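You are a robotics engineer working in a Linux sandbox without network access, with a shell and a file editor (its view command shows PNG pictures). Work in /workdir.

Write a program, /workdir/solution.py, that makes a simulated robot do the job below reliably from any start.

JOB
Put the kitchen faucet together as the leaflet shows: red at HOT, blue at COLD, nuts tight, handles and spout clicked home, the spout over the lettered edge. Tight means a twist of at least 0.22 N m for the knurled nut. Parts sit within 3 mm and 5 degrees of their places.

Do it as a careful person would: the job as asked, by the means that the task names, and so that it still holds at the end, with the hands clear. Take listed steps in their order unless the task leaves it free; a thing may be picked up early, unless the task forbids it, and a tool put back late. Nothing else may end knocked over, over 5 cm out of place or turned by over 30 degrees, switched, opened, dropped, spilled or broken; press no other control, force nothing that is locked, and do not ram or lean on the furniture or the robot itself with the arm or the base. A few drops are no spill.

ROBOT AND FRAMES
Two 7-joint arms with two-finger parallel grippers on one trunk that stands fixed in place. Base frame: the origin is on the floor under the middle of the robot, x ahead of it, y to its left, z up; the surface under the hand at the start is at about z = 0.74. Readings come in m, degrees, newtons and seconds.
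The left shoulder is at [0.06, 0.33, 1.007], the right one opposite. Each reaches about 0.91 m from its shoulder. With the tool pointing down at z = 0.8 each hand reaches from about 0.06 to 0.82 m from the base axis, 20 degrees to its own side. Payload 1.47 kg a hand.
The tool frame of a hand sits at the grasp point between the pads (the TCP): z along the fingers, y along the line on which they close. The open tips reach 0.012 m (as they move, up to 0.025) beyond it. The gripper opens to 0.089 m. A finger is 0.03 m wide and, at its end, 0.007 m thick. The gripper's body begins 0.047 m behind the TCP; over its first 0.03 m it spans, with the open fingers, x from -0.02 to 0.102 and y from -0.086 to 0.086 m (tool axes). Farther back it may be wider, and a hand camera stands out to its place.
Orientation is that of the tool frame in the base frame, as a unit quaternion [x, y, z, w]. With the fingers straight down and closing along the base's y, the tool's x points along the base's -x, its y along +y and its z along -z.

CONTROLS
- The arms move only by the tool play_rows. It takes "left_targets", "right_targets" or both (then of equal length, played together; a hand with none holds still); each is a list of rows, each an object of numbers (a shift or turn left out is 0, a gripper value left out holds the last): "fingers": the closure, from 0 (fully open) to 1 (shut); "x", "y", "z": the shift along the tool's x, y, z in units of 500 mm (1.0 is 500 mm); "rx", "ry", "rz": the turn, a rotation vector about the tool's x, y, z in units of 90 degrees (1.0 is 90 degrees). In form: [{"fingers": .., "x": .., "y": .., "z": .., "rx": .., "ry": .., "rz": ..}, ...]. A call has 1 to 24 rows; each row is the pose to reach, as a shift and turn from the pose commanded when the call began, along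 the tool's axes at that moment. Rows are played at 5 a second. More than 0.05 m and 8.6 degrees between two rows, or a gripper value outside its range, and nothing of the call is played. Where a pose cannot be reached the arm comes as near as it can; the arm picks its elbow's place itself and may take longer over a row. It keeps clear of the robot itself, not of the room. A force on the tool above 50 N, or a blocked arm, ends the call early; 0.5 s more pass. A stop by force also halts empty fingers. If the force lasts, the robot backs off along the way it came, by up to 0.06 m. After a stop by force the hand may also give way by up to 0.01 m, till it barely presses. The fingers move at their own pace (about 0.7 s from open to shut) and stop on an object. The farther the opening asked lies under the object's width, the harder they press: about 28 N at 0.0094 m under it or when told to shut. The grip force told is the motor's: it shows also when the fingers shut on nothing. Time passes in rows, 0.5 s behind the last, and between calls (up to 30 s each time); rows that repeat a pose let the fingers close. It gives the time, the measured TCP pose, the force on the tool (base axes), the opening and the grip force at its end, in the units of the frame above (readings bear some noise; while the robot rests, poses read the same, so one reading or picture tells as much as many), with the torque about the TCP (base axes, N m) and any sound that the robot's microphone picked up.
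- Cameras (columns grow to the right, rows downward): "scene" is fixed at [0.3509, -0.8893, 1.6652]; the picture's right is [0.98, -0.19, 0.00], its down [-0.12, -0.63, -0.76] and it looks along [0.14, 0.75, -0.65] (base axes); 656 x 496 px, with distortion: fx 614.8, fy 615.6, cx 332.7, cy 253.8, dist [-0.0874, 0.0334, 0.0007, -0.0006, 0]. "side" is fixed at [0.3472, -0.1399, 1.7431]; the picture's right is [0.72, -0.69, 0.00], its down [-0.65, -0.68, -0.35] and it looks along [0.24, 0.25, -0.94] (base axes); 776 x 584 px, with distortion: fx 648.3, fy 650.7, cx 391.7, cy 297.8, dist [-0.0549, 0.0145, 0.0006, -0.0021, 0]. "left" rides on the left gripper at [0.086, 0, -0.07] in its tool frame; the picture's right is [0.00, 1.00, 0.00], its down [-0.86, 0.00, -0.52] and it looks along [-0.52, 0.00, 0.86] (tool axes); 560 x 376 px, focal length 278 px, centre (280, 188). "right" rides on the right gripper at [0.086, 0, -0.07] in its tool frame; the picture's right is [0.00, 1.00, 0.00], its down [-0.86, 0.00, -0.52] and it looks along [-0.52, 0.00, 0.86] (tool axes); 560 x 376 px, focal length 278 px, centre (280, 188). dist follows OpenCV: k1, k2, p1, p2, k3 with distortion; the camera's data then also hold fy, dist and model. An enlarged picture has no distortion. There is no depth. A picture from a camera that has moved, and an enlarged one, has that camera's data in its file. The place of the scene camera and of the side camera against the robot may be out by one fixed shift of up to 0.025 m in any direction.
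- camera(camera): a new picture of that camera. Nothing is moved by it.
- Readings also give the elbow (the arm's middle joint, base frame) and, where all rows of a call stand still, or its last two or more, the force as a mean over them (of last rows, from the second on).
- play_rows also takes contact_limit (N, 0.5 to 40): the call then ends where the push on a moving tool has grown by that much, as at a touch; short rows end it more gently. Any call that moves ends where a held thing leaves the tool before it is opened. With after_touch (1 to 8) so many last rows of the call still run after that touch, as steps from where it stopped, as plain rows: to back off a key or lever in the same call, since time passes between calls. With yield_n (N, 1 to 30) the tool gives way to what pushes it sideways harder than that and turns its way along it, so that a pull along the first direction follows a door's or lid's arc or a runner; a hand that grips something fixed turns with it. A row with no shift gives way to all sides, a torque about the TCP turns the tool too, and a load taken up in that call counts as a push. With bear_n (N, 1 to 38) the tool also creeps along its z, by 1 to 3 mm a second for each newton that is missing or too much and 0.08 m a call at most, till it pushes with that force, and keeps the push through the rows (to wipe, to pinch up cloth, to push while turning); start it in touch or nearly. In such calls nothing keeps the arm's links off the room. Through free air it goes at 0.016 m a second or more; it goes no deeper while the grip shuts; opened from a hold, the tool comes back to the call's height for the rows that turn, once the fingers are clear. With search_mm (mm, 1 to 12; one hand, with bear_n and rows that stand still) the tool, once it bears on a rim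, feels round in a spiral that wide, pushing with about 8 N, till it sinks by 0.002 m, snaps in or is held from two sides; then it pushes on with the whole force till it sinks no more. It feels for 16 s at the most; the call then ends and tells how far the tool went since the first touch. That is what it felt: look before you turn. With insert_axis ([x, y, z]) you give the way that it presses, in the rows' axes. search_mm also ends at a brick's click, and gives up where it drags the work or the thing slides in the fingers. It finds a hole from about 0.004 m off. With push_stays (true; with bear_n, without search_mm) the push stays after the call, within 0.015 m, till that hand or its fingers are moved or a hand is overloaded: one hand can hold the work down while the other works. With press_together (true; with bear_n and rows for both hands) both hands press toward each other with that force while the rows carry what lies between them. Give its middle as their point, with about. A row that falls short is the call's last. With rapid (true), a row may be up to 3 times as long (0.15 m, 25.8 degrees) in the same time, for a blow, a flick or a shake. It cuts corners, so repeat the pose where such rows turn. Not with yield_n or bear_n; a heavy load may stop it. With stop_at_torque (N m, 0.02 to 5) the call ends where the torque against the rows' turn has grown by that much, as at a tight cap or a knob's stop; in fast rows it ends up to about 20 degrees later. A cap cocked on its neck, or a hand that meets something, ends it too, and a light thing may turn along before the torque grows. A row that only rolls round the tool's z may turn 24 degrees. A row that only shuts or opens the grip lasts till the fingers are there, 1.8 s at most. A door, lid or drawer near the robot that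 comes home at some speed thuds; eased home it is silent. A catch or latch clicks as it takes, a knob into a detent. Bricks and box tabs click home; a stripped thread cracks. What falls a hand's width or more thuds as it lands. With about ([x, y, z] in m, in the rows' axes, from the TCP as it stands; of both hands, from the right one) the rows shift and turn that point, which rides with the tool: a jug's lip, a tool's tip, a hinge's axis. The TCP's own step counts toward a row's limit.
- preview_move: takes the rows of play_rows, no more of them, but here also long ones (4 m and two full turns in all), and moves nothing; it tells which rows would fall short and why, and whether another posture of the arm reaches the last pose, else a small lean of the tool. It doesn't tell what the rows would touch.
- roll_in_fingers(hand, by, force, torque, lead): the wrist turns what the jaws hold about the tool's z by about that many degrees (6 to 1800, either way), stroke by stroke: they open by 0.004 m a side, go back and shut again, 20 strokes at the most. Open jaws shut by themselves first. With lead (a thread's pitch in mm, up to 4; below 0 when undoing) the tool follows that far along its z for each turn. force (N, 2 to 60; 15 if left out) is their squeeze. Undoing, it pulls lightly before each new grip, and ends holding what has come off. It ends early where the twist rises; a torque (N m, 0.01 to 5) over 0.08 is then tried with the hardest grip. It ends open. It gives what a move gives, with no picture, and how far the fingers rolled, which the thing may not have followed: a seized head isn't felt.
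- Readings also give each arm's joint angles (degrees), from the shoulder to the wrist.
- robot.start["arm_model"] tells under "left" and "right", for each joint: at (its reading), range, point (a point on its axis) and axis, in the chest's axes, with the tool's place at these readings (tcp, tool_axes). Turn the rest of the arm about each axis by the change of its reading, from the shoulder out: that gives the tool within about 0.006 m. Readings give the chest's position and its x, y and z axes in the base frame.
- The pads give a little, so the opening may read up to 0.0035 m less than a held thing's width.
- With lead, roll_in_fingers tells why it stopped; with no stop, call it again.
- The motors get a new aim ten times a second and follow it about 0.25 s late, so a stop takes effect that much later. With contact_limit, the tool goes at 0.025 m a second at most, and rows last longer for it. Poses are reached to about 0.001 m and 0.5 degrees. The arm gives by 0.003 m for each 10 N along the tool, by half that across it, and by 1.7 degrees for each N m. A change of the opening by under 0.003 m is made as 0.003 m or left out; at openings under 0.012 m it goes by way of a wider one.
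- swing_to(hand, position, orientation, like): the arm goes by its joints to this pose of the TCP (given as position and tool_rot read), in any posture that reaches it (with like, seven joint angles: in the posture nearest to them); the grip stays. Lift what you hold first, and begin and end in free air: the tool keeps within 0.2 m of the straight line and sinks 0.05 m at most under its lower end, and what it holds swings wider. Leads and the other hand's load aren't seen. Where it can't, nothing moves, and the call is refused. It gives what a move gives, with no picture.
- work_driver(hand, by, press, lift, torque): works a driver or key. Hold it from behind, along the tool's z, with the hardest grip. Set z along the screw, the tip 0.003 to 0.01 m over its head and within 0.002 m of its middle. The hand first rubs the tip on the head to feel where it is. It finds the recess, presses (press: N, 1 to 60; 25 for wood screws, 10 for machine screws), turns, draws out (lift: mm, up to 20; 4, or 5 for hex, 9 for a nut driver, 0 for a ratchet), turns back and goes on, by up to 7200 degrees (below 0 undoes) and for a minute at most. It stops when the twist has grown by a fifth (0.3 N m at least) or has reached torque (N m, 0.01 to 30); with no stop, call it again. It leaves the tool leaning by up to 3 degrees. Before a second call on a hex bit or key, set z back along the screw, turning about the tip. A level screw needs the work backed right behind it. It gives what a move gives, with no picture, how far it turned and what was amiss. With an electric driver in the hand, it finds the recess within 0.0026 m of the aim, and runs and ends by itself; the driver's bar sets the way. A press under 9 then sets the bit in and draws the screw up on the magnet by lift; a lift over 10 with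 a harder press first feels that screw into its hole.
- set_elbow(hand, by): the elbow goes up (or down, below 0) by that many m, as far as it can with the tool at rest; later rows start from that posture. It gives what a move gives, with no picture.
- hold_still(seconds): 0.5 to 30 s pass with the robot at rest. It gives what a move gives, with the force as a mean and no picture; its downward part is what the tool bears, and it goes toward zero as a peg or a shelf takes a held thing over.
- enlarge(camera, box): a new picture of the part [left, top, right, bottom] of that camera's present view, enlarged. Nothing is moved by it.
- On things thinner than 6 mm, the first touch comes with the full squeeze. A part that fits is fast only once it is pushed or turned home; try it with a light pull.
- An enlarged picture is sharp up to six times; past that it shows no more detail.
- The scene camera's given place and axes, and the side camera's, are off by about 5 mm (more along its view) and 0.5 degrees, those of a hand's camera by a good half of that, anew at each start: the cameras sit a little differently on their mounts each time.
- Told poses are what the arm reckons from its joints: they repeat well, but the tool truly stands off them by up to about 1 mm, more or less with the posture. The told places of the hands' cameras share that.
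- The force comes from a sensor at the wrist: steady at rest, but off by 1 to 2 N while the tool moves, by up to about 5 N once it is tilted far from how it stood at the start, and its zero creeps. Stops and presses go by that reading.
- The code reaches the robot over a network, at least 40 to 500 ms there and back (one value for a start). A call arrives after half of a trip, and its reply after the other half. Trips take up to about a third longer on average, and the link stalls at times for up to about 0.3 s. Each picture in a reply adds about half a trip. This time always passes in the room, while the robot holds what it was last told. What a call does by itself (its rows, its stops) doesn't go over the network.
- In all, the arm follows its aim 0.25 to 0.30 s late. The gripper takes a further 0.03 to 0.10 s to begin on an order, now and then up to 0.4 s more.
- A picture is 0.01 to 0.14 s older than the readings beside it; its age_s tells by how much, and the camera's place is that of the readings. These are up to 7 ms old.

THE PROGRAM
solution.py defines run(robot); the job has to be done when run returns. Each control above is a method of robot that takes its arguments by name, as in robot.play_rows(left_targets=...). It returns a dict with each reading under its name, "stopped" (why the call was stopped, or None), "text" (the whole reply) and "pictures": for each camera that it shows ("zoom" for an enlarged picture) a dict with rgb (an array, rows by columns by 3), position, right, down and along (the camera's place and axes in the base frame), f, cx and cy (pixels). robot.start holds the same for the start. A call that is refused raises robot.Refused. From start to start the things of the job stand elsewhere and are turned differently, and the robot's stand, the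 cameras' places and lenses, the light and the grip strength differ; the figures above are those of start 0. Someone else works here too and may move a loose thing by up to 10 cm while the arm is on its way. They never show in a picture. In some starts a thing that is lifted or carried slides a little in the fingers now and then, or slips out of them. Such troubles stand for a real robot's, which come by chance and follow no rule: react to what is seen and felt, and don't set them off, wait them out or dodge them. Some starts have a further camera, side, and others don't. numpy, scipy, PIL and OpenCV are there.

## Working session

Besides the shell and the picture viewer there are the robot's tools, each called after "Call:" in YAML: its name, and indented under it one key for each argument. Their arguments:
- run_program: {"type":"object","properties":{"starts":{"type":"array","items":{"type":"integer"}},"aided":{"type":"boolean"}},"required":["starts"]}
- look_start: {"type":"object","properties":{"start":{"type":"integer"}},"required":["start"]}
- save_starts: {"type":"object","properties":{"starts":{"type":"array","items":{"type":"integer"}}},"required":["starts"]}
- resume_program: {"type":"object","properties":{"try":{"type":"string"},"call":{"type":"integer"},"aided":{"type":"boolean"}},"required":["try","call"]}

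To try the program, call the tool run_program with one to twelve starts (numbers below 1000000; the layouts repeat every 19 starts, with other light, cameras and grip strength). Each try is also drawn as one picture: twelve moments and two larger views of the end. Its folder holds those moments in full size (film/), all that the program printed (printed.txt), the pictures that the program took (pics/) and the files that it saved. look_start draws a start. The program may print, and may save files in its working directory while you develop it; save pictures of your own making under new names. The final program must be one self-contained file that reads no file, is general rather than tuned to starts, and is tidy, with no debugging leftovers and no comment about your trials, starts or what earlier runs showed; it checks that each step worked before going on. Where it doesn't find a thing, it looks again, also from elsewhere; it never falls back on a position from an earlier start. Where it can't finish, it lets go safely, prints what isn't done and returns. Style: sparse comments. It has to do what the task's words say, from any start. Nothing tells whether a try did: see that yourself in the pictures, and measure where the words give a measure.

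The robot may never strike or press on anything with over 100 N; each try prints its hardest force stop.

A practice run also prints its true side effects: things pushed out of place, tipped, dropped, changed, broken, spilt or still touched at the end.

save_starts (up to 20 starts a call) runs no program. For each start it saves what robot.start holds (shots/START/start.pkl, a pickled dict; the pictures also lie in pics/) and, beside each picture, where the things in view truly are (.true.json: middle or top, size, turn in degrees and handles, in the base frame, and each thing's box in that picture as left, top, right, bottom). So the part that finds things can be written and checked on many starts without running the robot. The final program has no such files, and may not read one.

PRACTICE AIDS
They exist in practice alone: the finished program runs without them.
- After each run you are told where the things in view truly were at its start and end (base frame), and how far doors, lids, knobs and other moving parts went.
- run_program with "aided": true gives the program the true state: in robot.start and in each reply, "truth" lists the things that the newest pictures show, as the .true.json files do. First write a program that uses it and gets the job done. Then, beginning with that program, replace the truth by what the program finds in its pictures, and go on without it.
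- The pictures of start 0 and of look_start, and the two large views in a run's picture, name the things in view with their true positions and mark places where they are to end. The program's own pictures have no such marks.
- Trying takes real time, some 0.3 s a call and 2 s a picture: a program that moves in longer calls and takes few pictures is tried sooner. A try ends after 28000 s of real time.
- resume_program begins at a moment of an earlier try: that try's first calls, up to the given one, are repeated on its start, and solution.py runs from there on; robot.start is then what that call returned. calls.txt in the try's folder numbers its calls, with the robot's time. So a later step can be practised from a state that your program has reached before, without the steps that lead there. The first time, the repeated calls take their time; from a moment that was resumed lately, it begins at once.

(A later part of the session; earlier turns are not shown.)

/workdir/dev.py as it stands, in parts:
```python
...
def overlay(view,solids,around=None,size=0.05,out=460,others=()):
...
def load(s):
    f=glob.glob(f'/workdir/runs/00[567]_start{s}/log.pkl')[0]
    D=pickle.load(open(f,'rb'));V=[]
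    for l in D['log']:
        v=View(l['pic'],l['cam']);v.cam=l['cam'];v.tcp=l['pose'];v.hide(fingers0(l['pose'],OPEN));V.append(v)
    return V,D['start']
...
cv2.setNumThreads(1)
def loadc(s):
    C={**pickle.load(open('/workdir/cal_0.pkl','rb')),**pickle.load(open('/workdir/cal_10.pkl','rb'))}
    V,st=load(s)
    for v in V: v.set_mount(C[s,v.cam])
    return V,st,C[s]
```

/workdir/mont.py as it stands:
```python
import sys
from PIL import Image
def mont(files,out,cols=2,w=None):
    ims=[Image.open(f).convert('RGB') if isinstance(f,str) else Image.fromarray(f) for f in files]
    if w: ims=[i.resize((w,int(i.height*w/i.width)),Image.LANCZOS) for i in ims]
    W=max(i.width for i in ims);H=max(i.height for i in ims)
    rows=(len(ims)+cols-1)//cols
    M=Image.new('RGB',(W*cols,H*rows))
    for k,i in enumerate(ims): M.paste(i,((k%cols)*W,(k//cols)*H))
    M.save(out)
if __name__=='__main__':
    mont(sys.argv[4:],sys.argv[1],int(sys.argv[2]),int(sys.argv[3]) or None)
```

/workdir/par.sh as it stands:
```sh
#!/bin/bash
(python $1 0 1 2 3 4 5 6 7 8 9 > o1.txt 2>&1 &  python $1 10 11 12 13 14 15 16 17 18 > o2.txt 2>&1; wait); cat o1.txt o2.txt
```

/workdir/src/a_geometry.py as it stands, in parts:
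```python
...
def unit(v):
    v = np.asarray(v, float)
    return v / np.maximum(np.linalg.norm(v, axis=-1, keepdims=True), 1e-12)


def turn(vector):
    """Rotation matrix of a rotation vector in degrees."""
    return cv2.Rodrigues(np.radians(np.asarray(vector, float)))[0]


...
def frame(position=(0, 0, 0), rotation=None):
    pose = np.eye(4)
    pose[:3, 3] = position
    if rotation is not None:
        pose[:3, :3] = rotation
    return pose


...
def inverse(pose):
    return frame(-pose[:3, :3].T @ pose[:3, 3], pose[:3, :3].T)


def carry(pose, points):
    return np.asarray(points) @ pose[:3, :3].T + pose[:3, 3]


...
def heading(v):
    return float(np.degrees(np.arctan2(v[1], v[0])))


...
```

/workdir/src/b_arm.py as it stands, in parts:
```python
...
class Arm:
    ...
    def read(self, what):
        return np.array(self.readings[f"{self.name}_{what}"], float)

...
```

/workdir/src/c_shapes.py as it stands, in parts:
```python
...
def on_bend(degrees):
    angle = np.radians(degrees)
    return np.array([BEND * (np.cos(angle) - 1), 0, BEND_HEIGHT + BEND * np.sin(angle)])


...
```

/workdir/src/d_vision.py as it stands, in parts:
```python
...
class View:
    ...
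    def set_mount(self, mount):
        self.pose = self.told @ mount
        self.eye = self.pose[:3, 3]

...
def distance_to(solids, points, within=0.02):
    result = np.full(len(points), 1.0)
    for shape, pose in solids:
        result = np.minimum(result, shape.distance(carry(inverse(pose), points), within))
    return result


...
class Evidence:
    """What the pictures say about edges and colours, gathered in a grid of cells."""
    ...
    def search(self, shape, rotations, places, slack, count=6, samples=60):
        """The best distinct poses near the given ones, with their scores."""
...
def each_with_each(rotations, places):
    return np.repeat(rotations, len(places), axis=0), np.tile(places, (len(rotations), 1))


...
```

View /workdir/v/a.png

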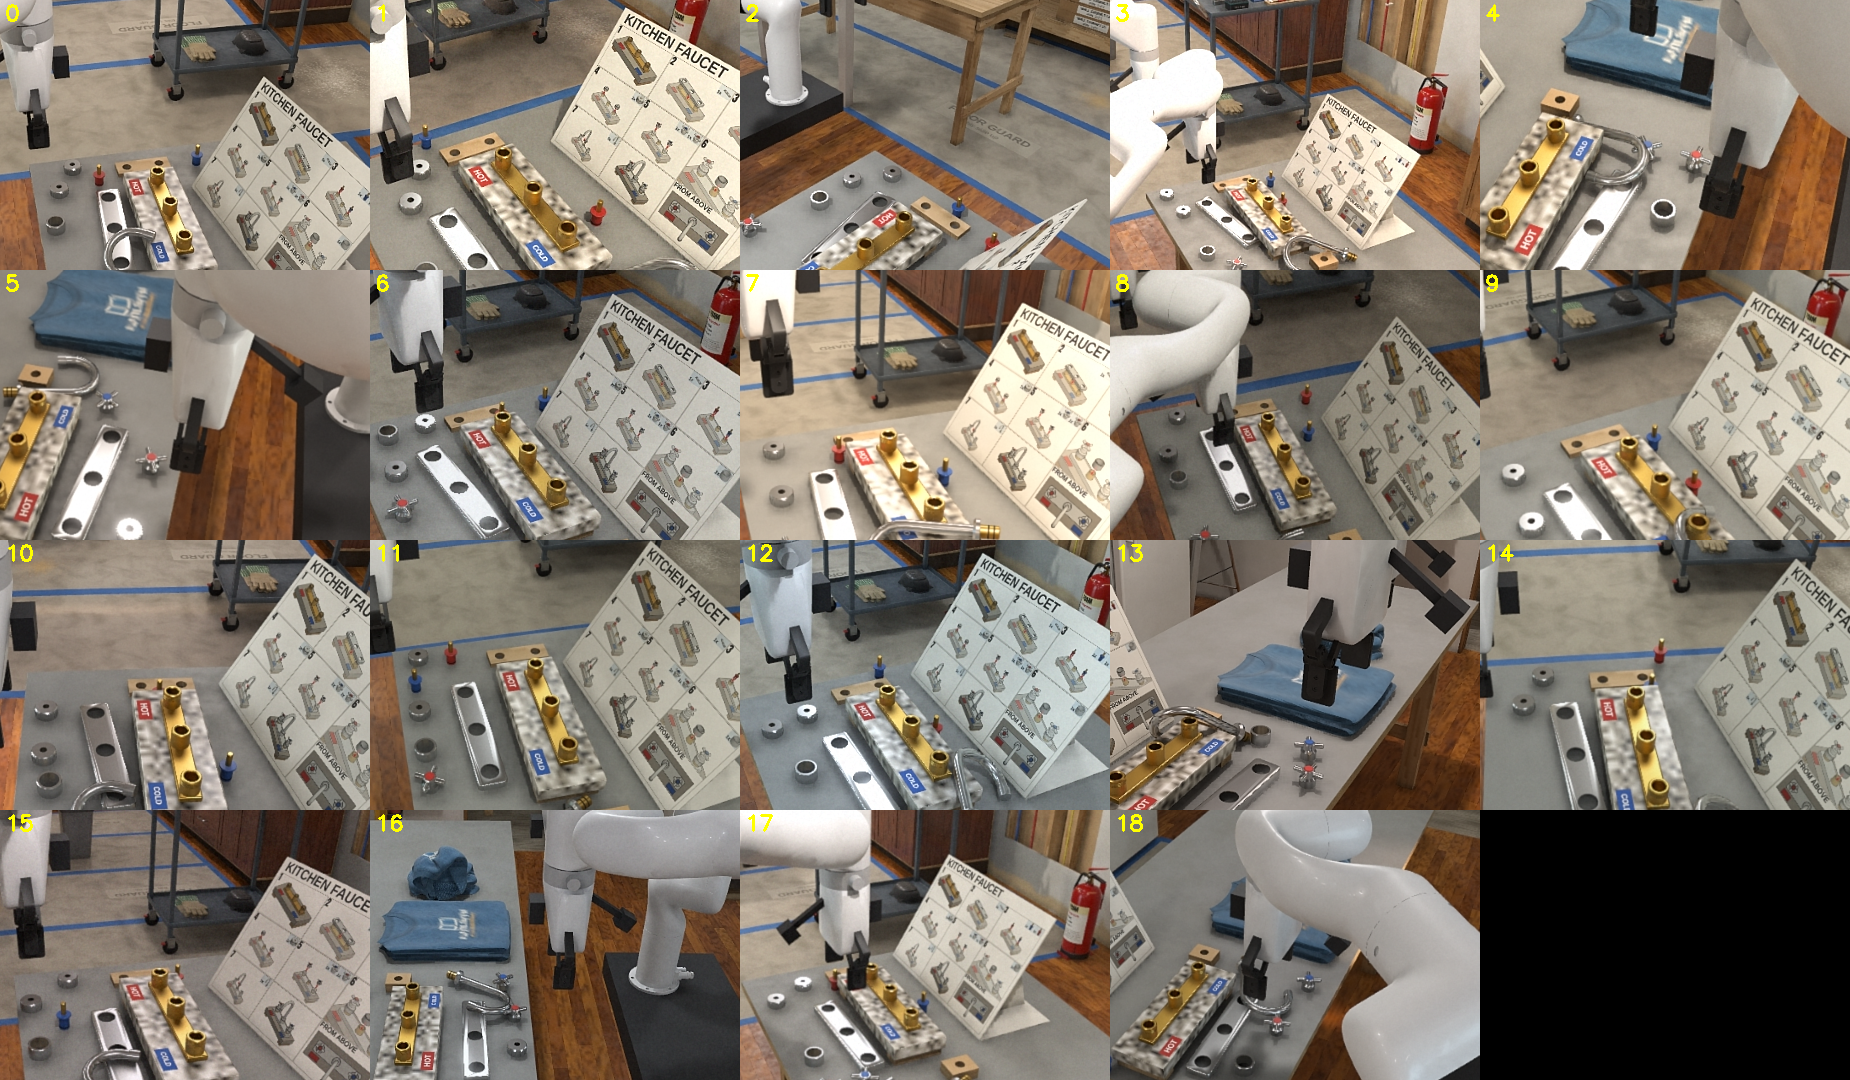

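```bash
cd /workdir; python - <<'E'
import re
s=open('dev.py').read()
i=s.index('def loadc')
s=s[:i]+'''def loadc(s):
    C={**pickle.load(open('/workdir/cal2_0.pkl','rb')),**pickle.load(open('/workdir/cal2_10.pkl','rb'))}
    V,st=load(s)
    for v in V: v.set_mount(C[s,v.cam])
    st['pts']=C[s,'pts']
    return V,st,C[s]
'''
open('dev.py','w').write(s)
E
python - <<'E'
from dev import *
ims=[]
for s in range(19):
    V,st,B=loadc(s)
    T=[t for t in st['truth'] if t['name']=='faucet spout']
    c=T[0]['centre'] if T else carry(B,[0,-0.2,0.03])
    print(s,T and (np.array(c)-B[:3,3]).round(3),T and (T[0]['yaw'],T[0]['tilt']))
    v=V[1]
    im=overlay(v,[],c,0.15,380);cv2.putText(im,str(s),(5,20),0,0.7,(255,255,0),2);ims.append(im)
mont(ims,'v/a.png',5,None)
E
```

```text
0 [-0.07  -0.115  0.039] (58.0, 88)
1 [ 0.094 -0.228  0.015] (169.0, 94)
2 [ 0.015 -0.229  0.015] (176.0, 94)
3 [ 0.033 -0.221  0.026] (-89.0, 72)
4 [-0.065 -0.127  0.025] (-149.0, 81)
5 [ 0.018 -0.236  0.015] (-154.0, 94)
6 [ 0.021 -0.25   0.021] (48.0, 80)
7 [-0.032 -0.165  0.042] (-126.0, 95)
8 [-0.011 -0.226  0.015] (-7.0, 94)
9 [ 0.047 -0.129  0.049] (143.0, 72)
10 [-0.093 -0.13   0.023] (39.0, 95)
11 [-0.05  -0.256  0.015] (-148.0, 94)
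12 [ 0.056 -0.158  0.037] (152.0, 85)
13 [ 0.02  -0.152  0.037] (129.0, 52)
14 [ 0.117 -0.181  0.025] (178.0, 71)
15 [-0.091 -0.113  0.027] (0.0, 92)
16 [-0.139 -0.169  0.021] (36.0, 95)
17 [-0.062 -0.257  0.015] (12.0, 94)
18 [-0.125 -0.182  0.018] (-139.0, 87)
```

View /workdir/v/a.png

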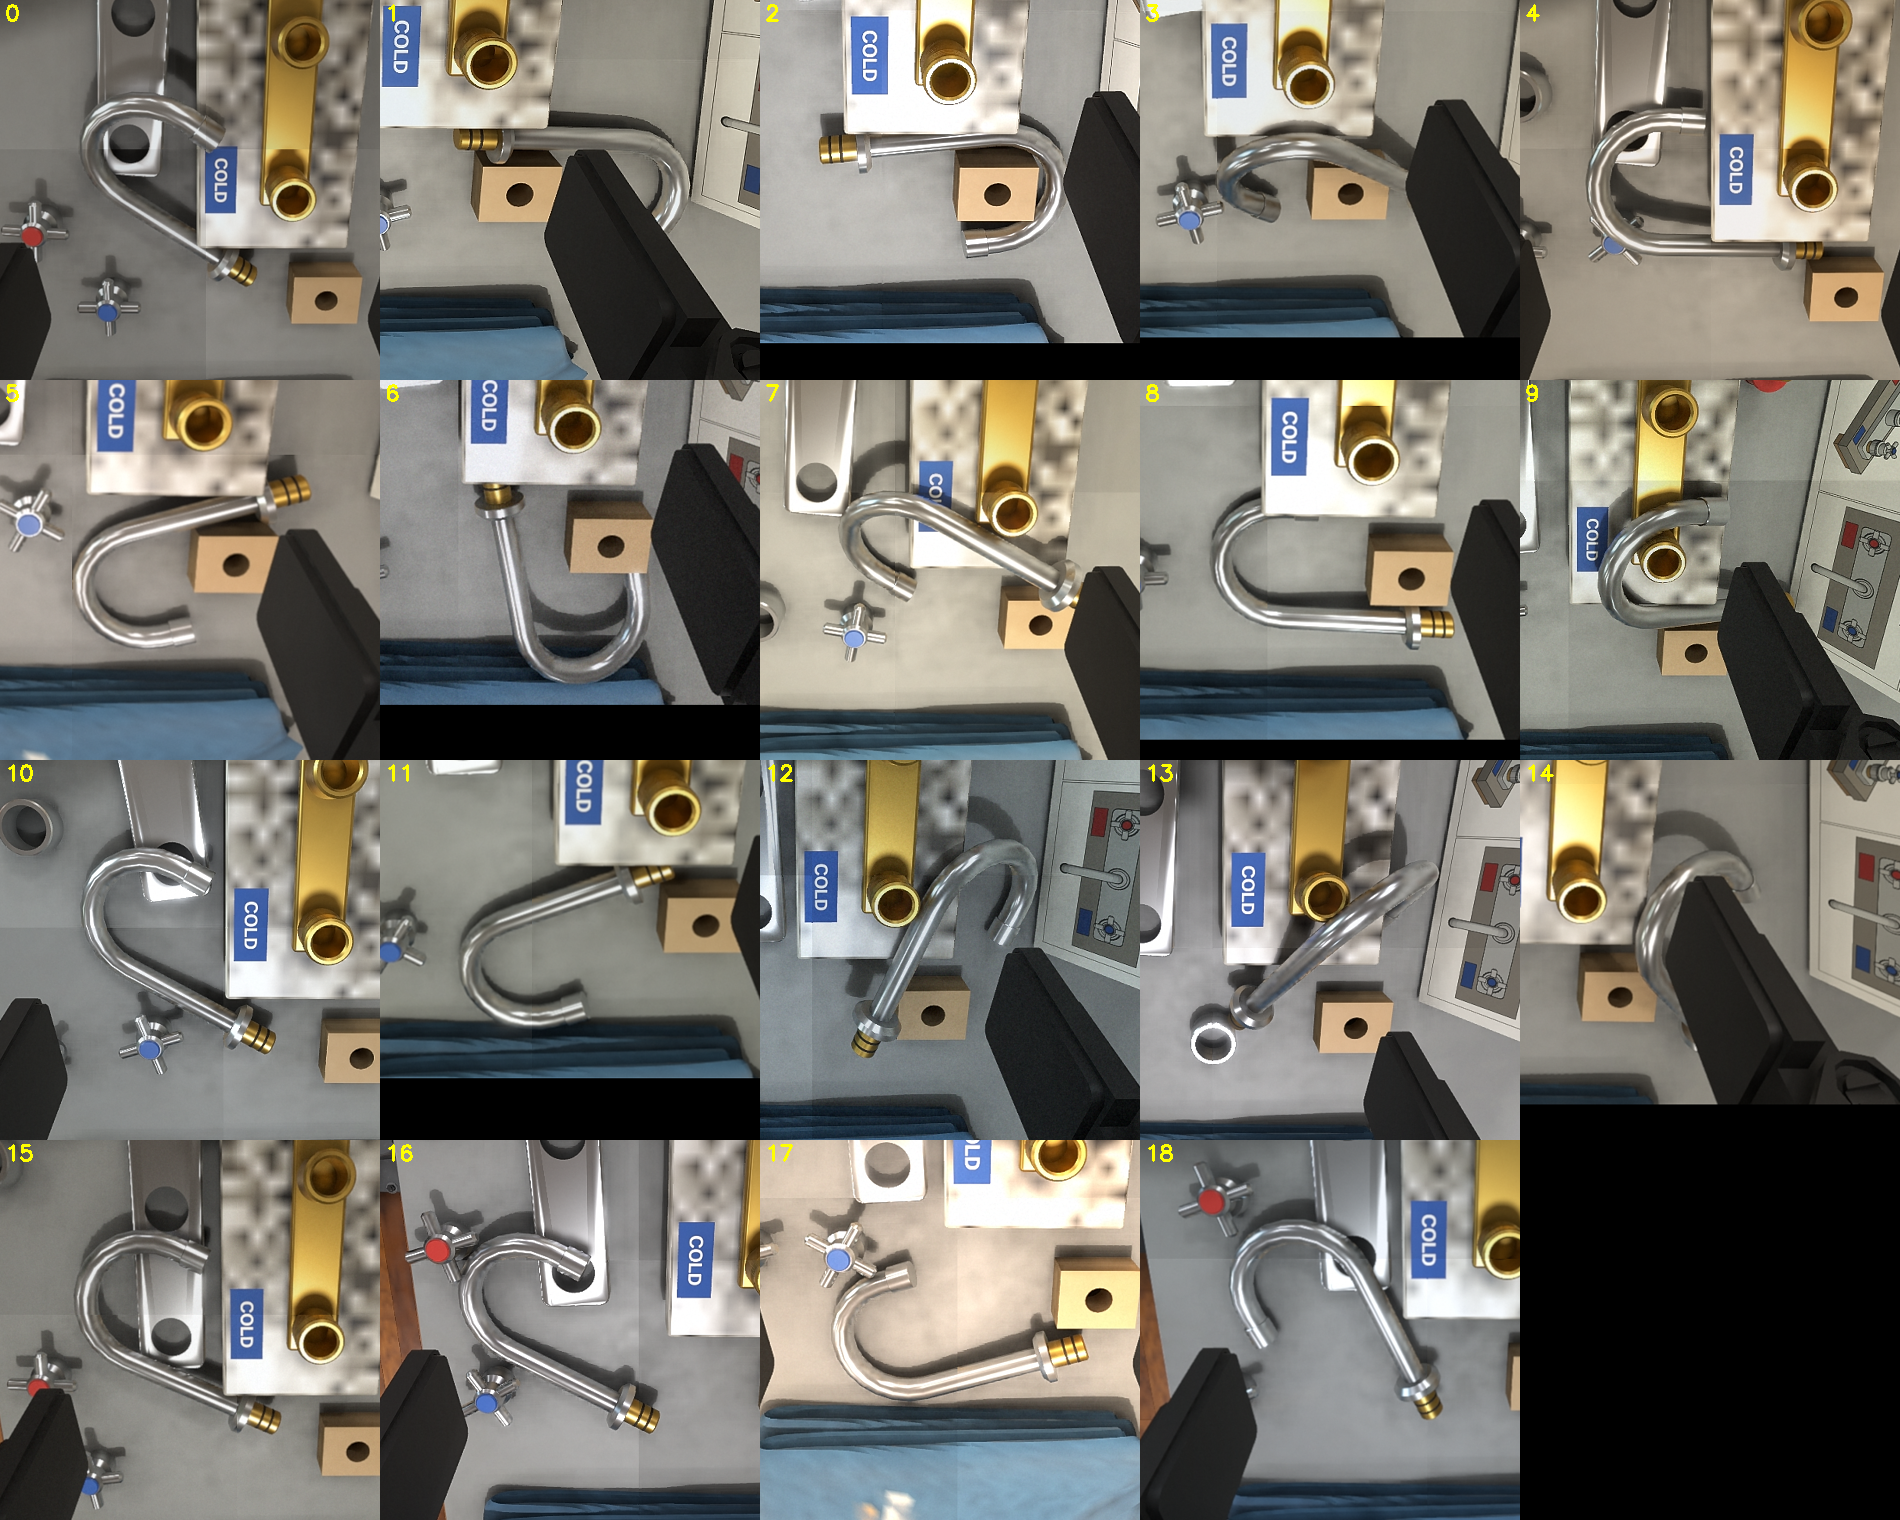

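```bash
cd /workdir; cat > t11.py <<'E'
from dev import *
out={}
for s in map(int,sys.argv[1:]):
    V,st,B=loadc(s);t0=time.time()
    fx=[(BODY,B),(HOLDER,B@frame([0.05,-0.225,0])),(RACK,B@frame([0,0.225,0]))]
    lo,hi=np.array([0.35,B[1,3]-0.42,TABLE]),np.array([B[0,3]+0.25,B[1,3]+0.4,TABLE+0.13])
    E=Evidence(V,lo,hi,0.005);t1=time.time()
    br=E.colours[:,BRASS]*E.busy
    idx=np.flatnonzero(br>0.005);P=E.places[idx].astype(float);w=br[idx]
    ok=(distance_to(fx,P)>0.008)&(P[:,2]>TABLE+0.004);P=P[ok];w=w[ok].copy()
    A=[]
    while len(A)<12 and w.max()>0:
        k=w.argmax();A.append(P[k]);w[np.linalg.norm(P-P[k],axis=1)<0.02]=0
    A=np.array(A)
    Rs=Rotation.random(20000,1).as_matrix()
    R,Pl=each_with_each(Rs,A);Pl=Pl-R@[0,0,0.014]
    key=np.array([[0,0,20],[0,0,130],[-50,0,186],[-100,0,110]])*MM
    z=Pl[:,2:]+R[:,2]@key.T-TABLE
    ok=(z.min(1)>0)&(z.min(1)<0.04)
    c=E.search(SPOUT,R[ok],Pl[ok],(4,4,4,4,4,4),5,samples=100);t2=time.time()
    T=[t for t in st['truth'] if t['name']=='faucet spout'][0]
    r=[];best=None
    for p,sc in c:
        q,su=fit(SPOUT,p,V,LOOSE,(4,3,2,1.2,0.7),others=fx);e=np.linalg.norm(carry(q,SPOUT.middle)-T['centre'])/MM
        r.append('%.2f/%.2f(%.1f)'%(sc,su,e))
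        if best is None or su>best[0]: best=(su,q)
    out[s]=best[1]
    print(s,*r,(carry(inverse(best[1]),T['centre'])/MM).round(1),'%.1f %.1f %.1f'%(t1-t0,t2-t1,time.time()-t2),flush=True)
pickle.dump(out,open(f'sp_{sys.argv[1]}.pkl','wb'))
E
./par.sh t11.py
```

```text
0 0.35/0.04(44.7) 0.34/0.04(44.5) 0.34/0.05(59.0) 0.33/0.04(58.1) 0.32/0.05(213.0) [-101.9  -12.2  109.4] 0.8 0.6 2.2
1 0.32/0.03(77.4) 0.31/0.03(213.9) 0.30/0.04(250.2) 0.30/0.05(242.3) 0.30/0.04(243.7) [  23.2   98.2 -113.2] 0.8 0.6 2.1
2 0.32/0.03(61.4) 0.31/0.01(240.3) 0.31/0.02(58.2) 0.30/0.05(225.8) 0.30/0.02(227.6) [  60.1   11.7 -102. ] 0.8 0.6 2.2
3 0.31/0.04(215.6) 0.31/0.04(292.9) 0.30/0.03(378.8) 0.30/0.04(277.8) 0.29/0.04(219.8) [227.4   0.4  45.2] 0.7 0.6 2.2
4 0.31/0.02(226.5) 0.31/0.02(178.5) 0.30/0.04(144.8) 0.30/0.03(210.3) 0.29/0.03(131.9) [ 42.8 -63.    1.5] 0.7 0.6 2.3
5 0.32/0.04(233.0) 0.32/0.02(47.3) 0.32/0.04(245.6) 0.31/0.05(229.1) 0.30/0.02(70.5) [  16.5   46.4 -118.3] 0.8 0.7 2.2
6 0.31/0.03(70.2) 0.31/0.01(331.1) 0.30/0.01(247.9) 0.30/0.03(74.0) 0.29/0.04(245.8) [  54.2   43.6 -123.1] 0.7 0.6 2.2
7 0.33/0.03(239.4) 0.32/0.03(238.9) 0.32/0.03(328.8) 0.31/0.02(266.2) 0.31/0.03(249.1) [-268.   -54.4   27.8] 0.7 0.6 1.9
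8 0.33/0.03(49.9) 0.32/0.06(53.9) 0.31/0.02(206.6) 0.31/0.09(43.3) 0.30/0.03(299.1) [-82.2  13.  116.2] 0.7 0.6 2.0
9 0.33/0.01(51.3) 0.33/0.01(54.4) 0.32/0.02(56.4) 0.31/0.02(162.5) 0.31/0.04(181.0) [-226.5    1.6   98.4] 0.8 0.7 2.0
10 0.34/0.03(16.7) 0.32/0.05(169.7) 0.32/0.03(160.6) 0.32/0.03(242.7) 0.31/0.01(147.9) [ 14.  -94.3 -30.5] 0.9 0.7 2.3
11 0.32/0.00(201.8) 0.30/0.04(240.8) 0.30/0.02(254.3) 0.30/0.02(247.4) 0.29/0.05(259.6) [  38.2  -33.6 -146.1] 0.8 0.7 2.5
12 0.32/0.03(149.0) 0.32/0.02(167.1) 0.32/0.03(92.2) 0.32/0.02(168.1) 0.31/0.02(17.1) [-23.9  53.3 -40.2] 0.8 0.6 2.1
13 0.32/0.03(226.6) 0.30/0.06(138.2) 0.30/0.03(230.7) 0.30/0.03(105.5) 0.29/0.03(85.6) [-130.1   77.2   19.8] 0.8 0.6 2.2
14 0.32/0.02(214.8) 0.31/0.02(239.5) 0.31/0.03(142.3) 0.31/0.02(287.9) 0.30/0.02(258.7) [-171.8  -41.1  148.4] 0.7 0.6 1.9
15 0.34/0.22(11.5) 0.33/0.10(30.3) 0.32/0.02(153.9) 0.32/0.02(133.6) 0.32/0.03(108.0) [-56.8  -1.2  99.3] 0.8 0.6 2.3
16 0.32/0.04(186.5) 0.32/0.03(208.6) 0.31/0.02(205.9) 0.31/0.03(225.5) 0.29/0.02(197.4) [ -63.9 -139.7  -24.8] 0.7 0.7 2.2
17 0.33/0.04(79.5) 0.32/0.03(262.4) 0.31/0.02(259.8) 0.31/0.01(256.0) 0.31/0.02(236.8) [-73.6 -21.3 168.6] 0.7 0.6 2.1
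18 0.32/0.03(225.7) 0.32/0.03(205.7) 0.32/0.06(219.1) 0.31/0.04(185.1) 0.30/0.03(203.0) [ -16.7 -128.9  -77.4] 0.8 0.6 2.3
```

```bash
cd /workdir; cat > t12.py <<'E'
from dev import *
ims=[]
for s in (0,3,6,9):
    V,st,B=loadc(s);t0=time.time()
    fx=[(BODY,B),(HOLDER,B@frame([0.05,-0.225,0])),(RACK,B@frame([0,0.225,0]))]
    lo,hi=np.array([0.35,B[1,3]-0.42,TABLE]),np.array([B[0,3]+0.25,B[1,3]+0.4,TABLE+0.13])
    E=Evidence(V,lo,hi,0.005);t1=time.time()
    br=E.colours[:,BRASS].reshape(E.size)
    g=E.grain;M=np.zeros((len(g),3,3));M[:,PAIRS[0],PAIRS[1]]=g;M[:,PAIRS[1],PAIRS[0]]=g
    ev=np.linalg.eigvalsh(M)[:,2].reshape(E.size)
    for a in(br.max(2),ev[:,:,:8].max(2)*1.5):
        ims.append(cv2.resize(np.dstack([np.clip(a*255,0,255).astype(np.uint8)]*3)[::-1,::-1],None,fx=4,fy=4,interpolation=0))
    print(ev.max())
mont(ims,'v/a.png',2,None)
E
python t12.py
```

```text
0.9263791969630132
1.0079454495246825
0.9899778062540924
1.0170559050878585
```

View /workdir/v/a.png

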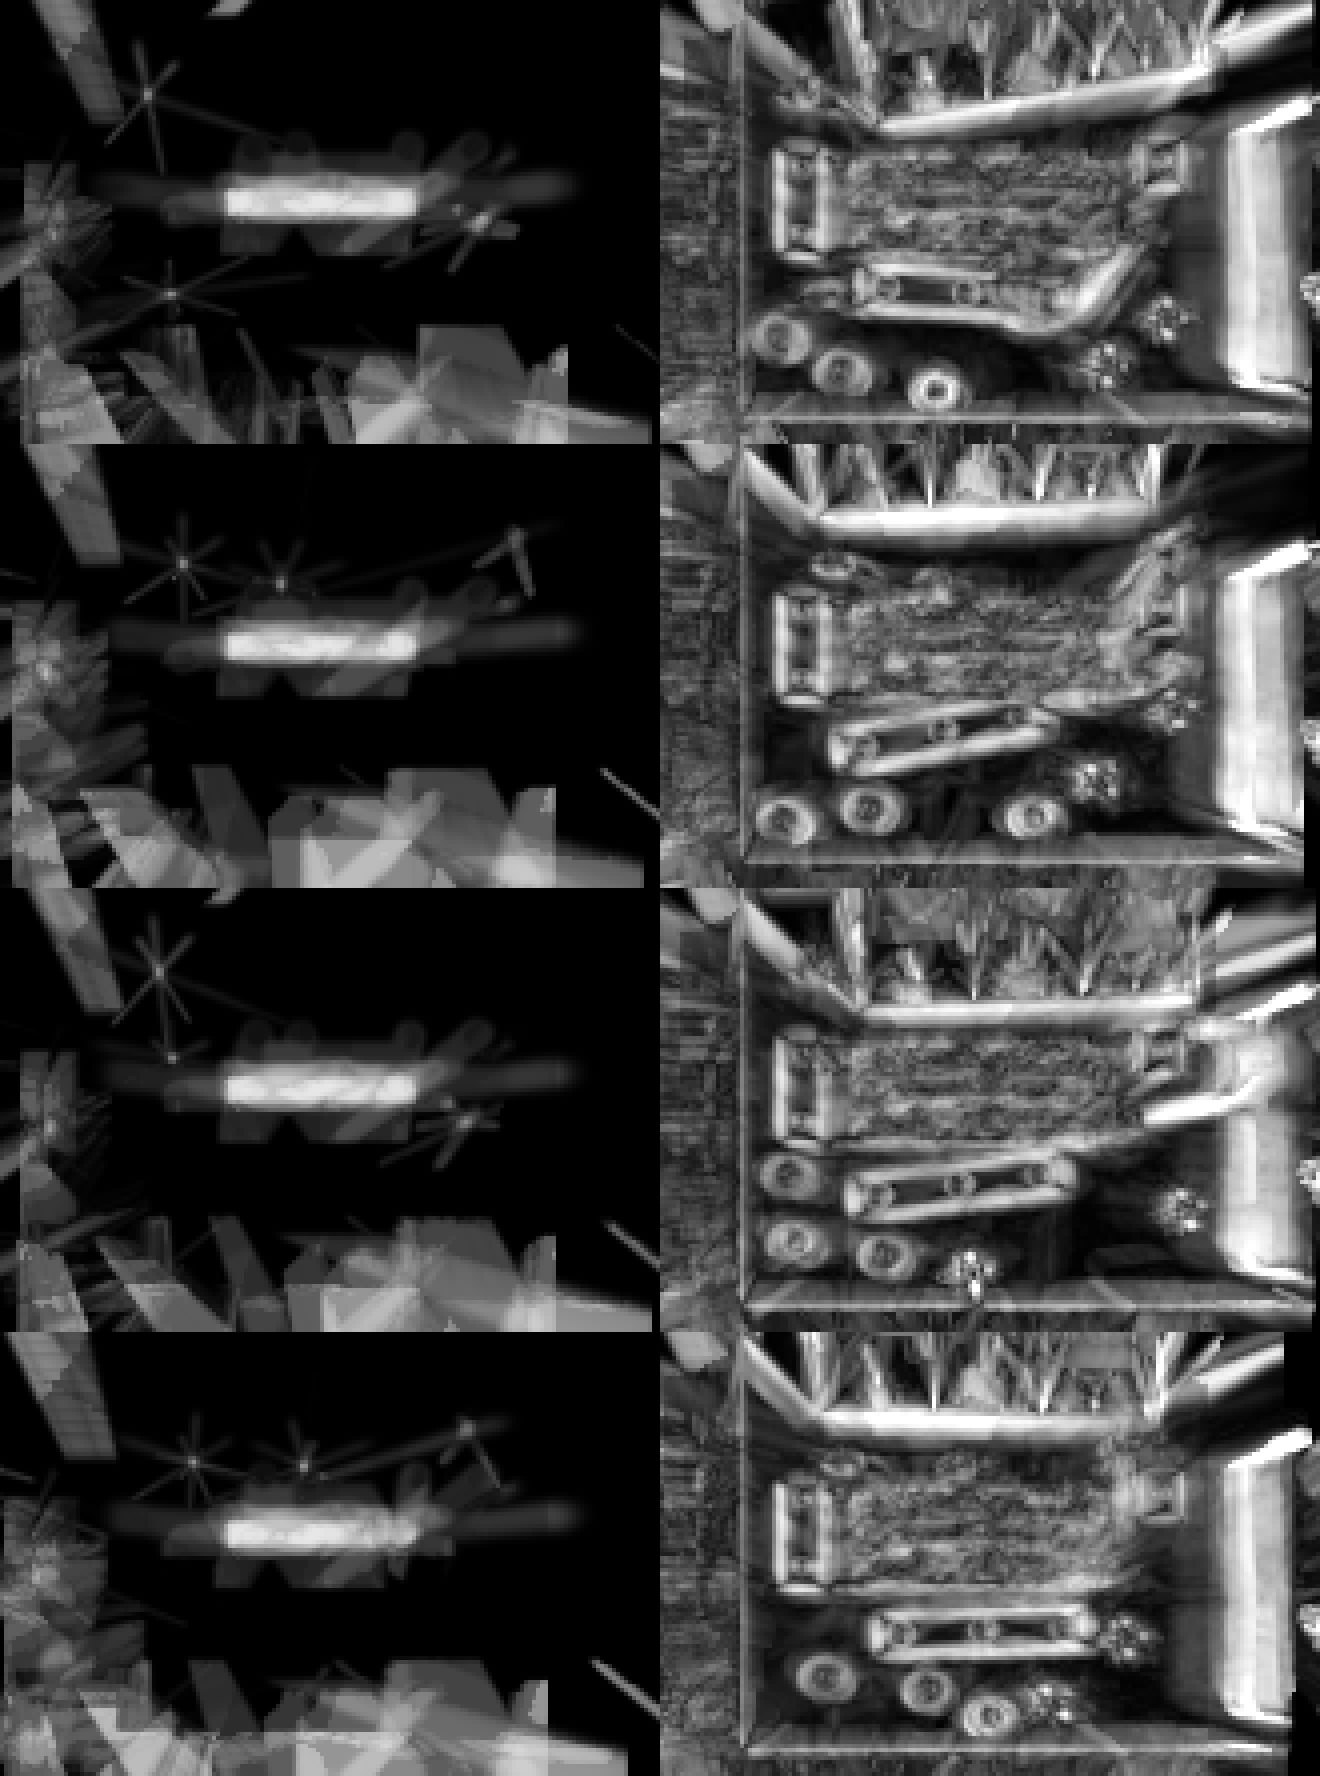

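```bash
cd /workdir; python - <<'E'
s=open('t11.py').read()
a=s.index("    br=E.colours");b=s.index("    A=[]")
s=s[:a]+'''    from scipy.ndimage import uniform_filter,median_filter,grey_opening
    br=E.colours[:,BRASS].reshape(E.size);br=(br-grey_opening(br,(7,7,1))).ravel()
    idx=np.flatnonzero(br>0.03);P=E.places[idx].astype(float);w=br[idx]
    ok=(distance_to(fx,P)>0.005)&(P[:,2]>TABLE+0.004);P=P[ok];w=w[ok].copy()
'''+s[b:]
s=s.replace("    A=np.array(A)\n","    A=np.array(A)\n    T=[t for t in st['truth'] if t['name']=='faucet spout'][0];print((np.linalg.norm(A-T['centre'],axis=1)/MM).round())\n")
open('t11.py','w').write(s)
E
./par.sh t11.py
```

```text
[257. 244. 185. 265. 101. 244. 443. 246. 440. 166. 442. 498.]
0 0.30/0.02(197.6) 0.29/0.02(198.2) 0.28/0.04(67.9) 0.27/0.02(159.2) 0.27/0.02(160.4) [-88.1 -47.6 120.4] 0.8 0.6 1.7
[178. 375. 373. 561. 371. 384. 393. 377. 256. 606. 381. 391.]
1 0.27/0.03(287.3) 0.27/0.03(319.7) 0.27/0.02(336.2) 0.26/0.07(307.9) 0.26/0.02(289.9) [-45.4  87.4 392.6] 0.8 0.5 0.6
[593. 286. 457. 581. 469. 588. 604. 637. 337. 589. 346. 592.]
2 0.29/0.03(272.8) 0.28/0.03(189.9) 0.28/0.03(190.4) 0.27/0.01(222.4) 0.26/0.01(346.3) [-105.2  244.8   -7.4] 0.8 0.5 1.9
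[580. 277. 250. 643. 633. 642. 632. 645. 297. 161. 342. 265.]
3 0.29/0.02(232.5) 0.29/0.03(231.6) 0.28/0.04(231.5) 0.28/0.02(243.0) 0.28/0.04(239.8) [  35.7    1.2 -119.4] 0.8 0.6 2.3
[244. 252. 258. 241. 236. 195. 265. 229. 243. 240. 245. 292.]
4 0.29/0.02(91.5) 0.29/0.02(210.3) 0.28/0.02(250.1) 0.27/0.02(246.0) 0.27/0.00(238.7) [ 90.5 140.1 -52.3] 0.8 0.6 1.8
[ 98. 297. 299. 483. 242. 220. 320. 509. 317. 308. 572. 326.]
5 0.29/0.19(1.3) 0.28/0.20(1.3) 0.27/0.03(304.4) 0.26/0.22(17.1) 0.24/0.01(302.2) [-42.4  16.8  96.5] 0.8 0.6 1.4
[308. 632. 634. 294. 653. 287. 254. 346. 603. 671. 286. 674.]
6 0.29/0.04(309.4) 0.29/0.03(216.7) 0.28/0.01(198.7) 0.27/0.00(230.6) 0.27/0.02(245.4) [141.1 240.3  41. ] 0.8 0.5 1.9
[255. 264. 521. 279. 292. 239. 289. 305. 277. 266. 279. 248.]
7 0.29/0.01(194.7) 0.28/0.01(197.2) 0.28/0.05(258.5) 0.27/0.03(185.3) 0.27/0.02(259.6) [192.6 -59.6 178.3] 0.8 0.5 0.6
[262. 611. 281.  95. 443. 591. 595. 261. 229. 594. 594. 636.]
8 0.28/0.03(183.2) 0.28/0.02(322.4) 0.27/0.25(5.5) 0.27/0.02(182.0) 0.27/0.03(172.6) [-44.1   5.3  97.8] 0.7 0.6 1.7
[327.  69. 199. 329. 354. 368. 358. 384. 313. 196. 437. 532.]
9 0.28/0.02(135.4) 0.28/0.03(132.7) 0.28/0.02(140.5) 0.27/0.02(141.1) 0.27/0.02(138.7) [-37.9   4.2 -35.1] 0.7 0.5 1.7
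[423. 240. 197. 247. 310. 436. 438. 431. 430. 447. 277. 286.]
10 0.20/0.02(463.0) 0.20/0.06(246.6) 0.19/0.02(200.0) 0.19/0.02(465.5) 0.19/0.05(486.6) [  52.9 -184.8  -33. ] 0.8 0.5 0.4
[233. 240. 330. 235. 357. 311. 341. 315. 232. 237. 237. 199.]
11 0.29/0.04(355.2) 0.29/0.03(217.8) 0.28/0.02(213.7) 0.28/0.03(322.0) 0.26/0.02(217.2) [203.6 198.5 -59.8] 0.8 0.5 1.9
[214. 126. 180. 350. 202. 375. 301. 349. 384. 112. 200. 573.]
12 0.31/0.04(59.5) 0.30/0.02(70.2) 0.30/0.02(183.4) 0.30/0.03(93.8) 0.29/0.02(186.7) [-0.1 38.3 93.9] 0.7 0.5 2.0
[301. 350. 371. 487. 289. 295. 338. 335. 299. 339. 490. 431.]
13 0.24/0.04(276.3) 0.24/0.03(290.0) 0.23/0.04(474.0) 0.23/0.06(472.7) 0.23/0.05(473.3) [ 33.5 428.2 281.3] 0.8 0.5 0.6
[333. 675. 685. 428. 418. 642. 380. 679. 167. 671. 253. 467.]
14 0.30/0.04(119.2) 0.29/0.02(243.8) 0.29/0.02(279.3) 0.29/0.02(284.3) 0.28/0.02(74.3) [ 16.7  91.6 141.5] 0.7 0.5 1.9
[224. 101. 221. 195. 241. 214. 215. 218. 465. 210. 226. 250.]
15 0.29/0.28(1.3) 0.27/0.02(246.2) 0.27/0.01(248.4) 0.27/0.01(214.7) 0.26/0.02(120.0) [-45.3   0.8  98.3] 0.8 0.5 1.6
[202. 192. 203. 221. 197. 205. 192. 242. 228. 199. 245. 100.]
16 0.28/0.03(244.5) 0.27/0.04(248.9) 0.27/0.03(158.6) 0.27/0.02(177.0) 0.26/0.02(167.7) [184.3 -73.9 158.3] 0.7 0.5 1.9
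[ 94. 267. 513. 253. 528. 196. 516. 217. 215. 597. 661. 364.]
17 0.31/0.23(1.4) 0.31/0.23(1.4) 0.28/0.21(7.5) 0.24/0.01(342.3) 0.24/0.04(328.3) [-44.5   0.1  96.4] 0.7 0.5 1.4
[227. 432. 438. 251. 286. 467. 449. 453. 457. 443. 176. 243.]
18 0.30/0.02(291.1) 0.30/0.02(350.5) 0.29/0.02(264.5) 0.29/0.02(202.4) 0.29/0.01(156.1) [-271.2   58.2  -77. ] 0.7 0.5 1.8
```

```bash
cd /workdir; cat > t11.py <<'E'
from dev import *
out={}
SK=copy.copy(SPOUT)
path=np.array([(0,0,45),(0,0,70),(0,0,95),(0,0,120),*map(on_bend,range(0,181,10)),(-100,0,125),(-100,0,112)])*MM
SK.edges=np.c_[(path[1:]+path[:-1])/2,unit(np.diff(path,axis=0)),np.zeros(len(path)-1)]
for s in map(int,sys.argv[1:]):
    V,st,B=loadc(s);t0=time.time()
    fx=[(BODY,B),(HOLDER,B@frame([0.05,-0.225,0])),(RACK,B@frame([0,0.225,0]))]
    lo,hi=np.array([0.35,B[1,3]-0.42,TABLE]),np.array([B[0,3]+0.25,B[1,3]+0.4,TABLE+0.14])
    E=Evidence(V,lo,hi,0.007);t1=time.time()
    g=E.grain;M=np.zeros((len(g),3,3));M[:,PAIRS[1],PAIRS[0]]=g
    w,v=np.linalg.eigh(M)
    ok=(w[:,2]>0.2)&(distance_to(fx,E.places)>0.003)&(E.places[:,2]>TABLE+0.003)
    P,D=E.places[ok],v[ok,:,2]
    P,D=np.vstack([P,P]),np.vstack([D,-D])
    u=unit(np.cross(D,EZ));base=np.stack([D,u,np.cross(D,u)],2)
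    R=np.concatenate([base@turn(EX*a) for a in range(0,360,15)]);Pl=np.tile(P,(24,1))-R@on_bend(90)*MM
    key=np.array([[0,0,10],[0,0,130],[-50,0,186],[-100,0,110]])*MM
    z=Pl[:,2:]+R[:,2]@key.T-TABLE
    ok=(z.min(1)>-0.02)&(z.min(1)<0.05)
    c=E.search(SK,R[ok],Pl[ok],(5,5,5,6,6,6),20,samples=100);t2=time.time()
    T=[t for t in st['truth'] if t['name']=='faucet spout'][0]
    r=[];best=None
    for p,sc in c[:4]:
        q,su=fit(SPOUT,p,V,LOOSE,(5,4,3,2,1.2,0.7),others=fx);e=np.linalg.norm(carry(q,SPOUT.middle)-T['centre'])/MM
        r.append('%.2f/%.2f(%.1f)'%(sc,su,e))
        if best is None or su>best[0]: best=(su,q)
    out[s]=best[1]
    print(s,ok.sum(),*r,(carry(inverse(best[1]),T['centre'])/MM).round(1),'%.1f %.1f %.1f'%(t1-t0,t2-t1,time.time()-t2),flush=True)
pickle.dump(out,open(f'sp_{sys.argv[1]}.pkl','wb'))
E
./par.sh t11.py
```

```text
0 1121809 0.56/0.30(1.1) 0.52/0.06(40.3) 0.52/0.06(40.5) 0.52/0.06(40.0) [-46.5  -0.2  97.3] 0.3 4.7 1.7
1 1218074 0.62/0.06(12.6) 0.62/0.24(4.0) 0.61/0.22(0.6) 0.61/0.14(5.2) [-44.4   3.9  97.4] 0.3 5.0 1.2
2 1163877 0.57/0.05(42.4) 0.57/0.05(44.2) 0.57/0.32(1.6) 0.57/0.05(42.3) [-46.1   0.8  98.5] 0.3 4.6 1.8
3 1080714 0.50/0.01(141.8) 0.48/0.05(300.1) 0.48/0.02(169.1) 0.47/0.02(139.7) [ -22.2  111.8 -180.2] 0.2 4.2 1.1
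4 1118171 0.65/0.32(1.3) 0.65/0.32(1.3) 0.64/0.32(1.3) 0.63/0.24(11.1) [-46.    0.4  98.5] 0.3 4.2 1.7
5 1238616 0.71/0.19(1.5) 0.71/0.19(1.6) 0.71/0.19(1.4) 0.70/0.19(1.3) [-46.   -0.6  96.3] 0.3 4.6 1.2
6 1130669 0.61/0.35(1.9) 0.61/0.35(1.9) 0.60/0.35(1.9) 0.60/0.35(1.9) [-45.6  -1.3  98.7] 0.3 4.5 1.2
7 1169571 0.49/0.32(1.2) 0.48/0.03(246.4) 0.48/0.01(246.3) 0.48/0.01(222.6) [-45.6  -1.1  97.9] 0.2 4.4 2.0
8 1195565 0.65/0.25(5.4) 0.64/0.25(5.4) 0.64/0.25(5.5) 0.63/0.12(43.7) [-44.1   5.2  97.8] 0.2 4.4 1.2
9 1117023 0.57/0.02(55.1) 0.57/0.03(55.1) 0.56/0.04(55.4) 0.56/0.02(55.3) [-88.7  -0.2 132. ] 0.2 4.2 2.1
10 1236488 0.70/0.10(15.1) 0.69/0.10(15.3) 0.69/0.08(14.3) 0.69/0.10(15.0) [-59.9  -4.9  98.7] 0.3 4.9 2.0
11 1194968 0.64/0.06(7.4) 0.64/0.25(1.4) 0.63/0.25(1.4) 0.63/0.25(1.4) [-44.6  -0.3  98.4] 0.3 4.5 1.4
12 1047009 0.51/0.08(183.5) 0.51/0.03(165.4) 0.50/0.03(176.2) 0.47/0.04(233.6) [-42.6  23.9 279.3] 0.3 4.1 2.1
13 1321501 0.47/0.02(214.8) 0.47/0.03(215.8) 0.47/0.08(202.5) 0.46/0.03(206.7) [  17.6 -101.9  260.6] 0.3 5.1 1.7
14 1037670 0.52/0.07(221.1) 0.52/0.02(226.0) 0.51/0.02(237.2) 0.51/0.01(223.7) [138.4  43.8 212. ] 0.3 3.9 0.5
15 1071213 0.67/0.19(8.5) 0.67/0.19(9.1) 0.67/0.22(11.2) 0.67/0.23(11.3) [-56.6  -1.2  99.3] 0.3 4.1 2.1
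16 1243696 0.62/0.21(0.7) 0.62/0.21(0.7) 0.62/0.21(0.7) 0.62/0.21(0.9) [-45.2  -0.3  97.9] 0.2 4.7 1.2
17 1241569 0.74/0.23(1.3) 0.74/0.23(1.4) 0.74/0.23(1.3) 0.74/0.23(1.4) [-44.6   0.1  96.4] 0.3 4.6 1.2
18 1087287 0.58/0.27(1.6) 0.58/0.27(1.6) 0.58/0.27(1.6) 0.58/0.27(1.6) [-45.3  -0.4  98.8] 0.3 4.0 1.3
```

```bash
cd /workdir; cat > t13.py <<'E'
from dev import *
ims=[]
rng=np.random.default_rng(0)
for s in range(19):
    V,st,B=loadc(s);P=st['pts']
    fx=[(BODY,B),(HOLDER,B@frame([0.05,-0.225,0])),(RACK,B@frame([0,0.225,0]))]
    im=np.zeros((300,380,3),np.uint8)
    L=carry(inverse(B),P)
    for p in L:
        c=cv2.applyColorMap(np.uint8([[np.clip(p[2]/0.25*255,0,255)]]),cv2.COLORMAP_JET)[0,0][::-1]
        cv2.circle(im,(int(190-p[1]*350),int(170-p[0]*350)),1,tuple(map(int,c)) if abs(p[2])>0.004 else (90,90,90),-1)
    H=L[(L[:,2]>0.01)&(distance_to(fx,P)>0.01)]
    best=None
    for k in range(300):
        a,b,c=H[rng.choice(len(H),3,replace=False)];n=unit(np.cross(b-a,c-a));i=abs((H-a)@n)<0.002
        if abs(n[2])<0.9 and n.any() and (best is None or i.sum()>best.sum()): best=i
    Q=H[best];m=Q.mean(0);n=np.linalg.svd(Q-m)[2][2];n*=np.sign(n[2]);u=unit(np.cross(n,EZ));w=np.cross(u,n)
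    foot=m-w*m[2]/w[2]
    a=(Q-foot)@u
    print(s,len(H),best.sum(),'yaw %.0f lean %.1f'%(heading(-n),np.degrees(np.arcsin(n[2]))),(foot+u*a.min())[:2].round(3),(foot+u*a.max())[:2].round(3),'w %.3f zmax %.3f'%(np.ptp(a),Q[:,2].max()),(H[~best][:,2]>0.06).sum())
    cv2.putText(im,str(s),(5,20),0,0.7,(255,255,0),2);ims.append(im)
mont(ims,'v/a.png',5,None)
V,st,B=loadc(14);mont([v.rgb for v in V],'v/b.png',3,620)
E
python t13.py
```

```text
0 484 441 yaw 10 lean 30.2 [ 0.158 -0.251] [0.092 0.126] w 0.382 zmax 0.114 12
1 239 207 yaw 5 lean 29.6 [ 0.193 -0.214] [0.158 0.171] w 0.386 zmax 0.089 1
2 380 346 yaw 2 lean 29.7 [ 0.129 -0.219] [0.113 0.169] w 0.388 zmax 0.137 7
3 328 287 yaw 2 lean 30.0 [ 0.172 -0.184] [0.157 0.201] w 0.386 zmax 0.087 6
4 263 224 yaw -1 lean 29.9 [ 0.175 -0.223] [0.183 0.167] w 0.391 zmax 0.151 2
5 349 291 yaw -2 lean 29.9 [ 0.153 -0.166] [0.163 0.197] w 0.363 zmax 0.088 3
6 604 552 yaw 2 lean 29.8 [ 0.11  -0.244] [0.095 0.14 ] w 0.384 zmax 0.133 10
7 264 228 yaw 5 lean 30.1 [ 0.195 -0.183] [0.16  0.196] w 0.380 zmax 0.140 6
8 398 352 yaw -0 lean 30.3 [ 0.153 -0.243] [0.155 0.138] w 0.381 zmax 0.105 3
9 231 194 yaw -1 lean 30.0 [ 0.135 -0.188] [0.144 0.197] w 0.385 zmax 0.090 7
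10 224 175 yaw 11 lean 29.8 [ 0.189 -0.149] [0.115 0.228] w 0.385 zmax 0.114 2
11 486 425 yaw 7 lean 30.1 [ 0.14  -0.215] [0.091 0.174] w 0.392 zmax 0.104 16
12 412 350 yaw 2 lean 30.0 [ 0.135 -0.155] [0.124 0.236] w 0.391 zmax 0.128 11
13 383 341 yaw -2 lean 30.0 [ 0.109 -0.209] [0.122 0.165] w 0.374 zmax 0.121 11
14 337 300 yaw 11 lean 29.6 [ 0.201 -0.149] [0.138 0.188] w 0.343 zmax 0.088 4
15 461 408 yaw 10 lean 29.9 [ 0.193 -0.22 ] [0.124 0.162] w 0.388 zmax 0.119 11
16 250 202 yaw -13 lean 30.5 [ 0.12  -0.173] [0.197 0.161] w 0.343 zmax 0.106 6
17 303 241 yaw 1 lean 29.9 [ 0.145 -0.117] [0.137 0.261] w 0.378 zmax 0.104 5
18 661 596 yaw -0 lean 30.2 [ 0.176 -0.198] [0.179 0.2  ] w 0.398 zmax 0.098 3
```

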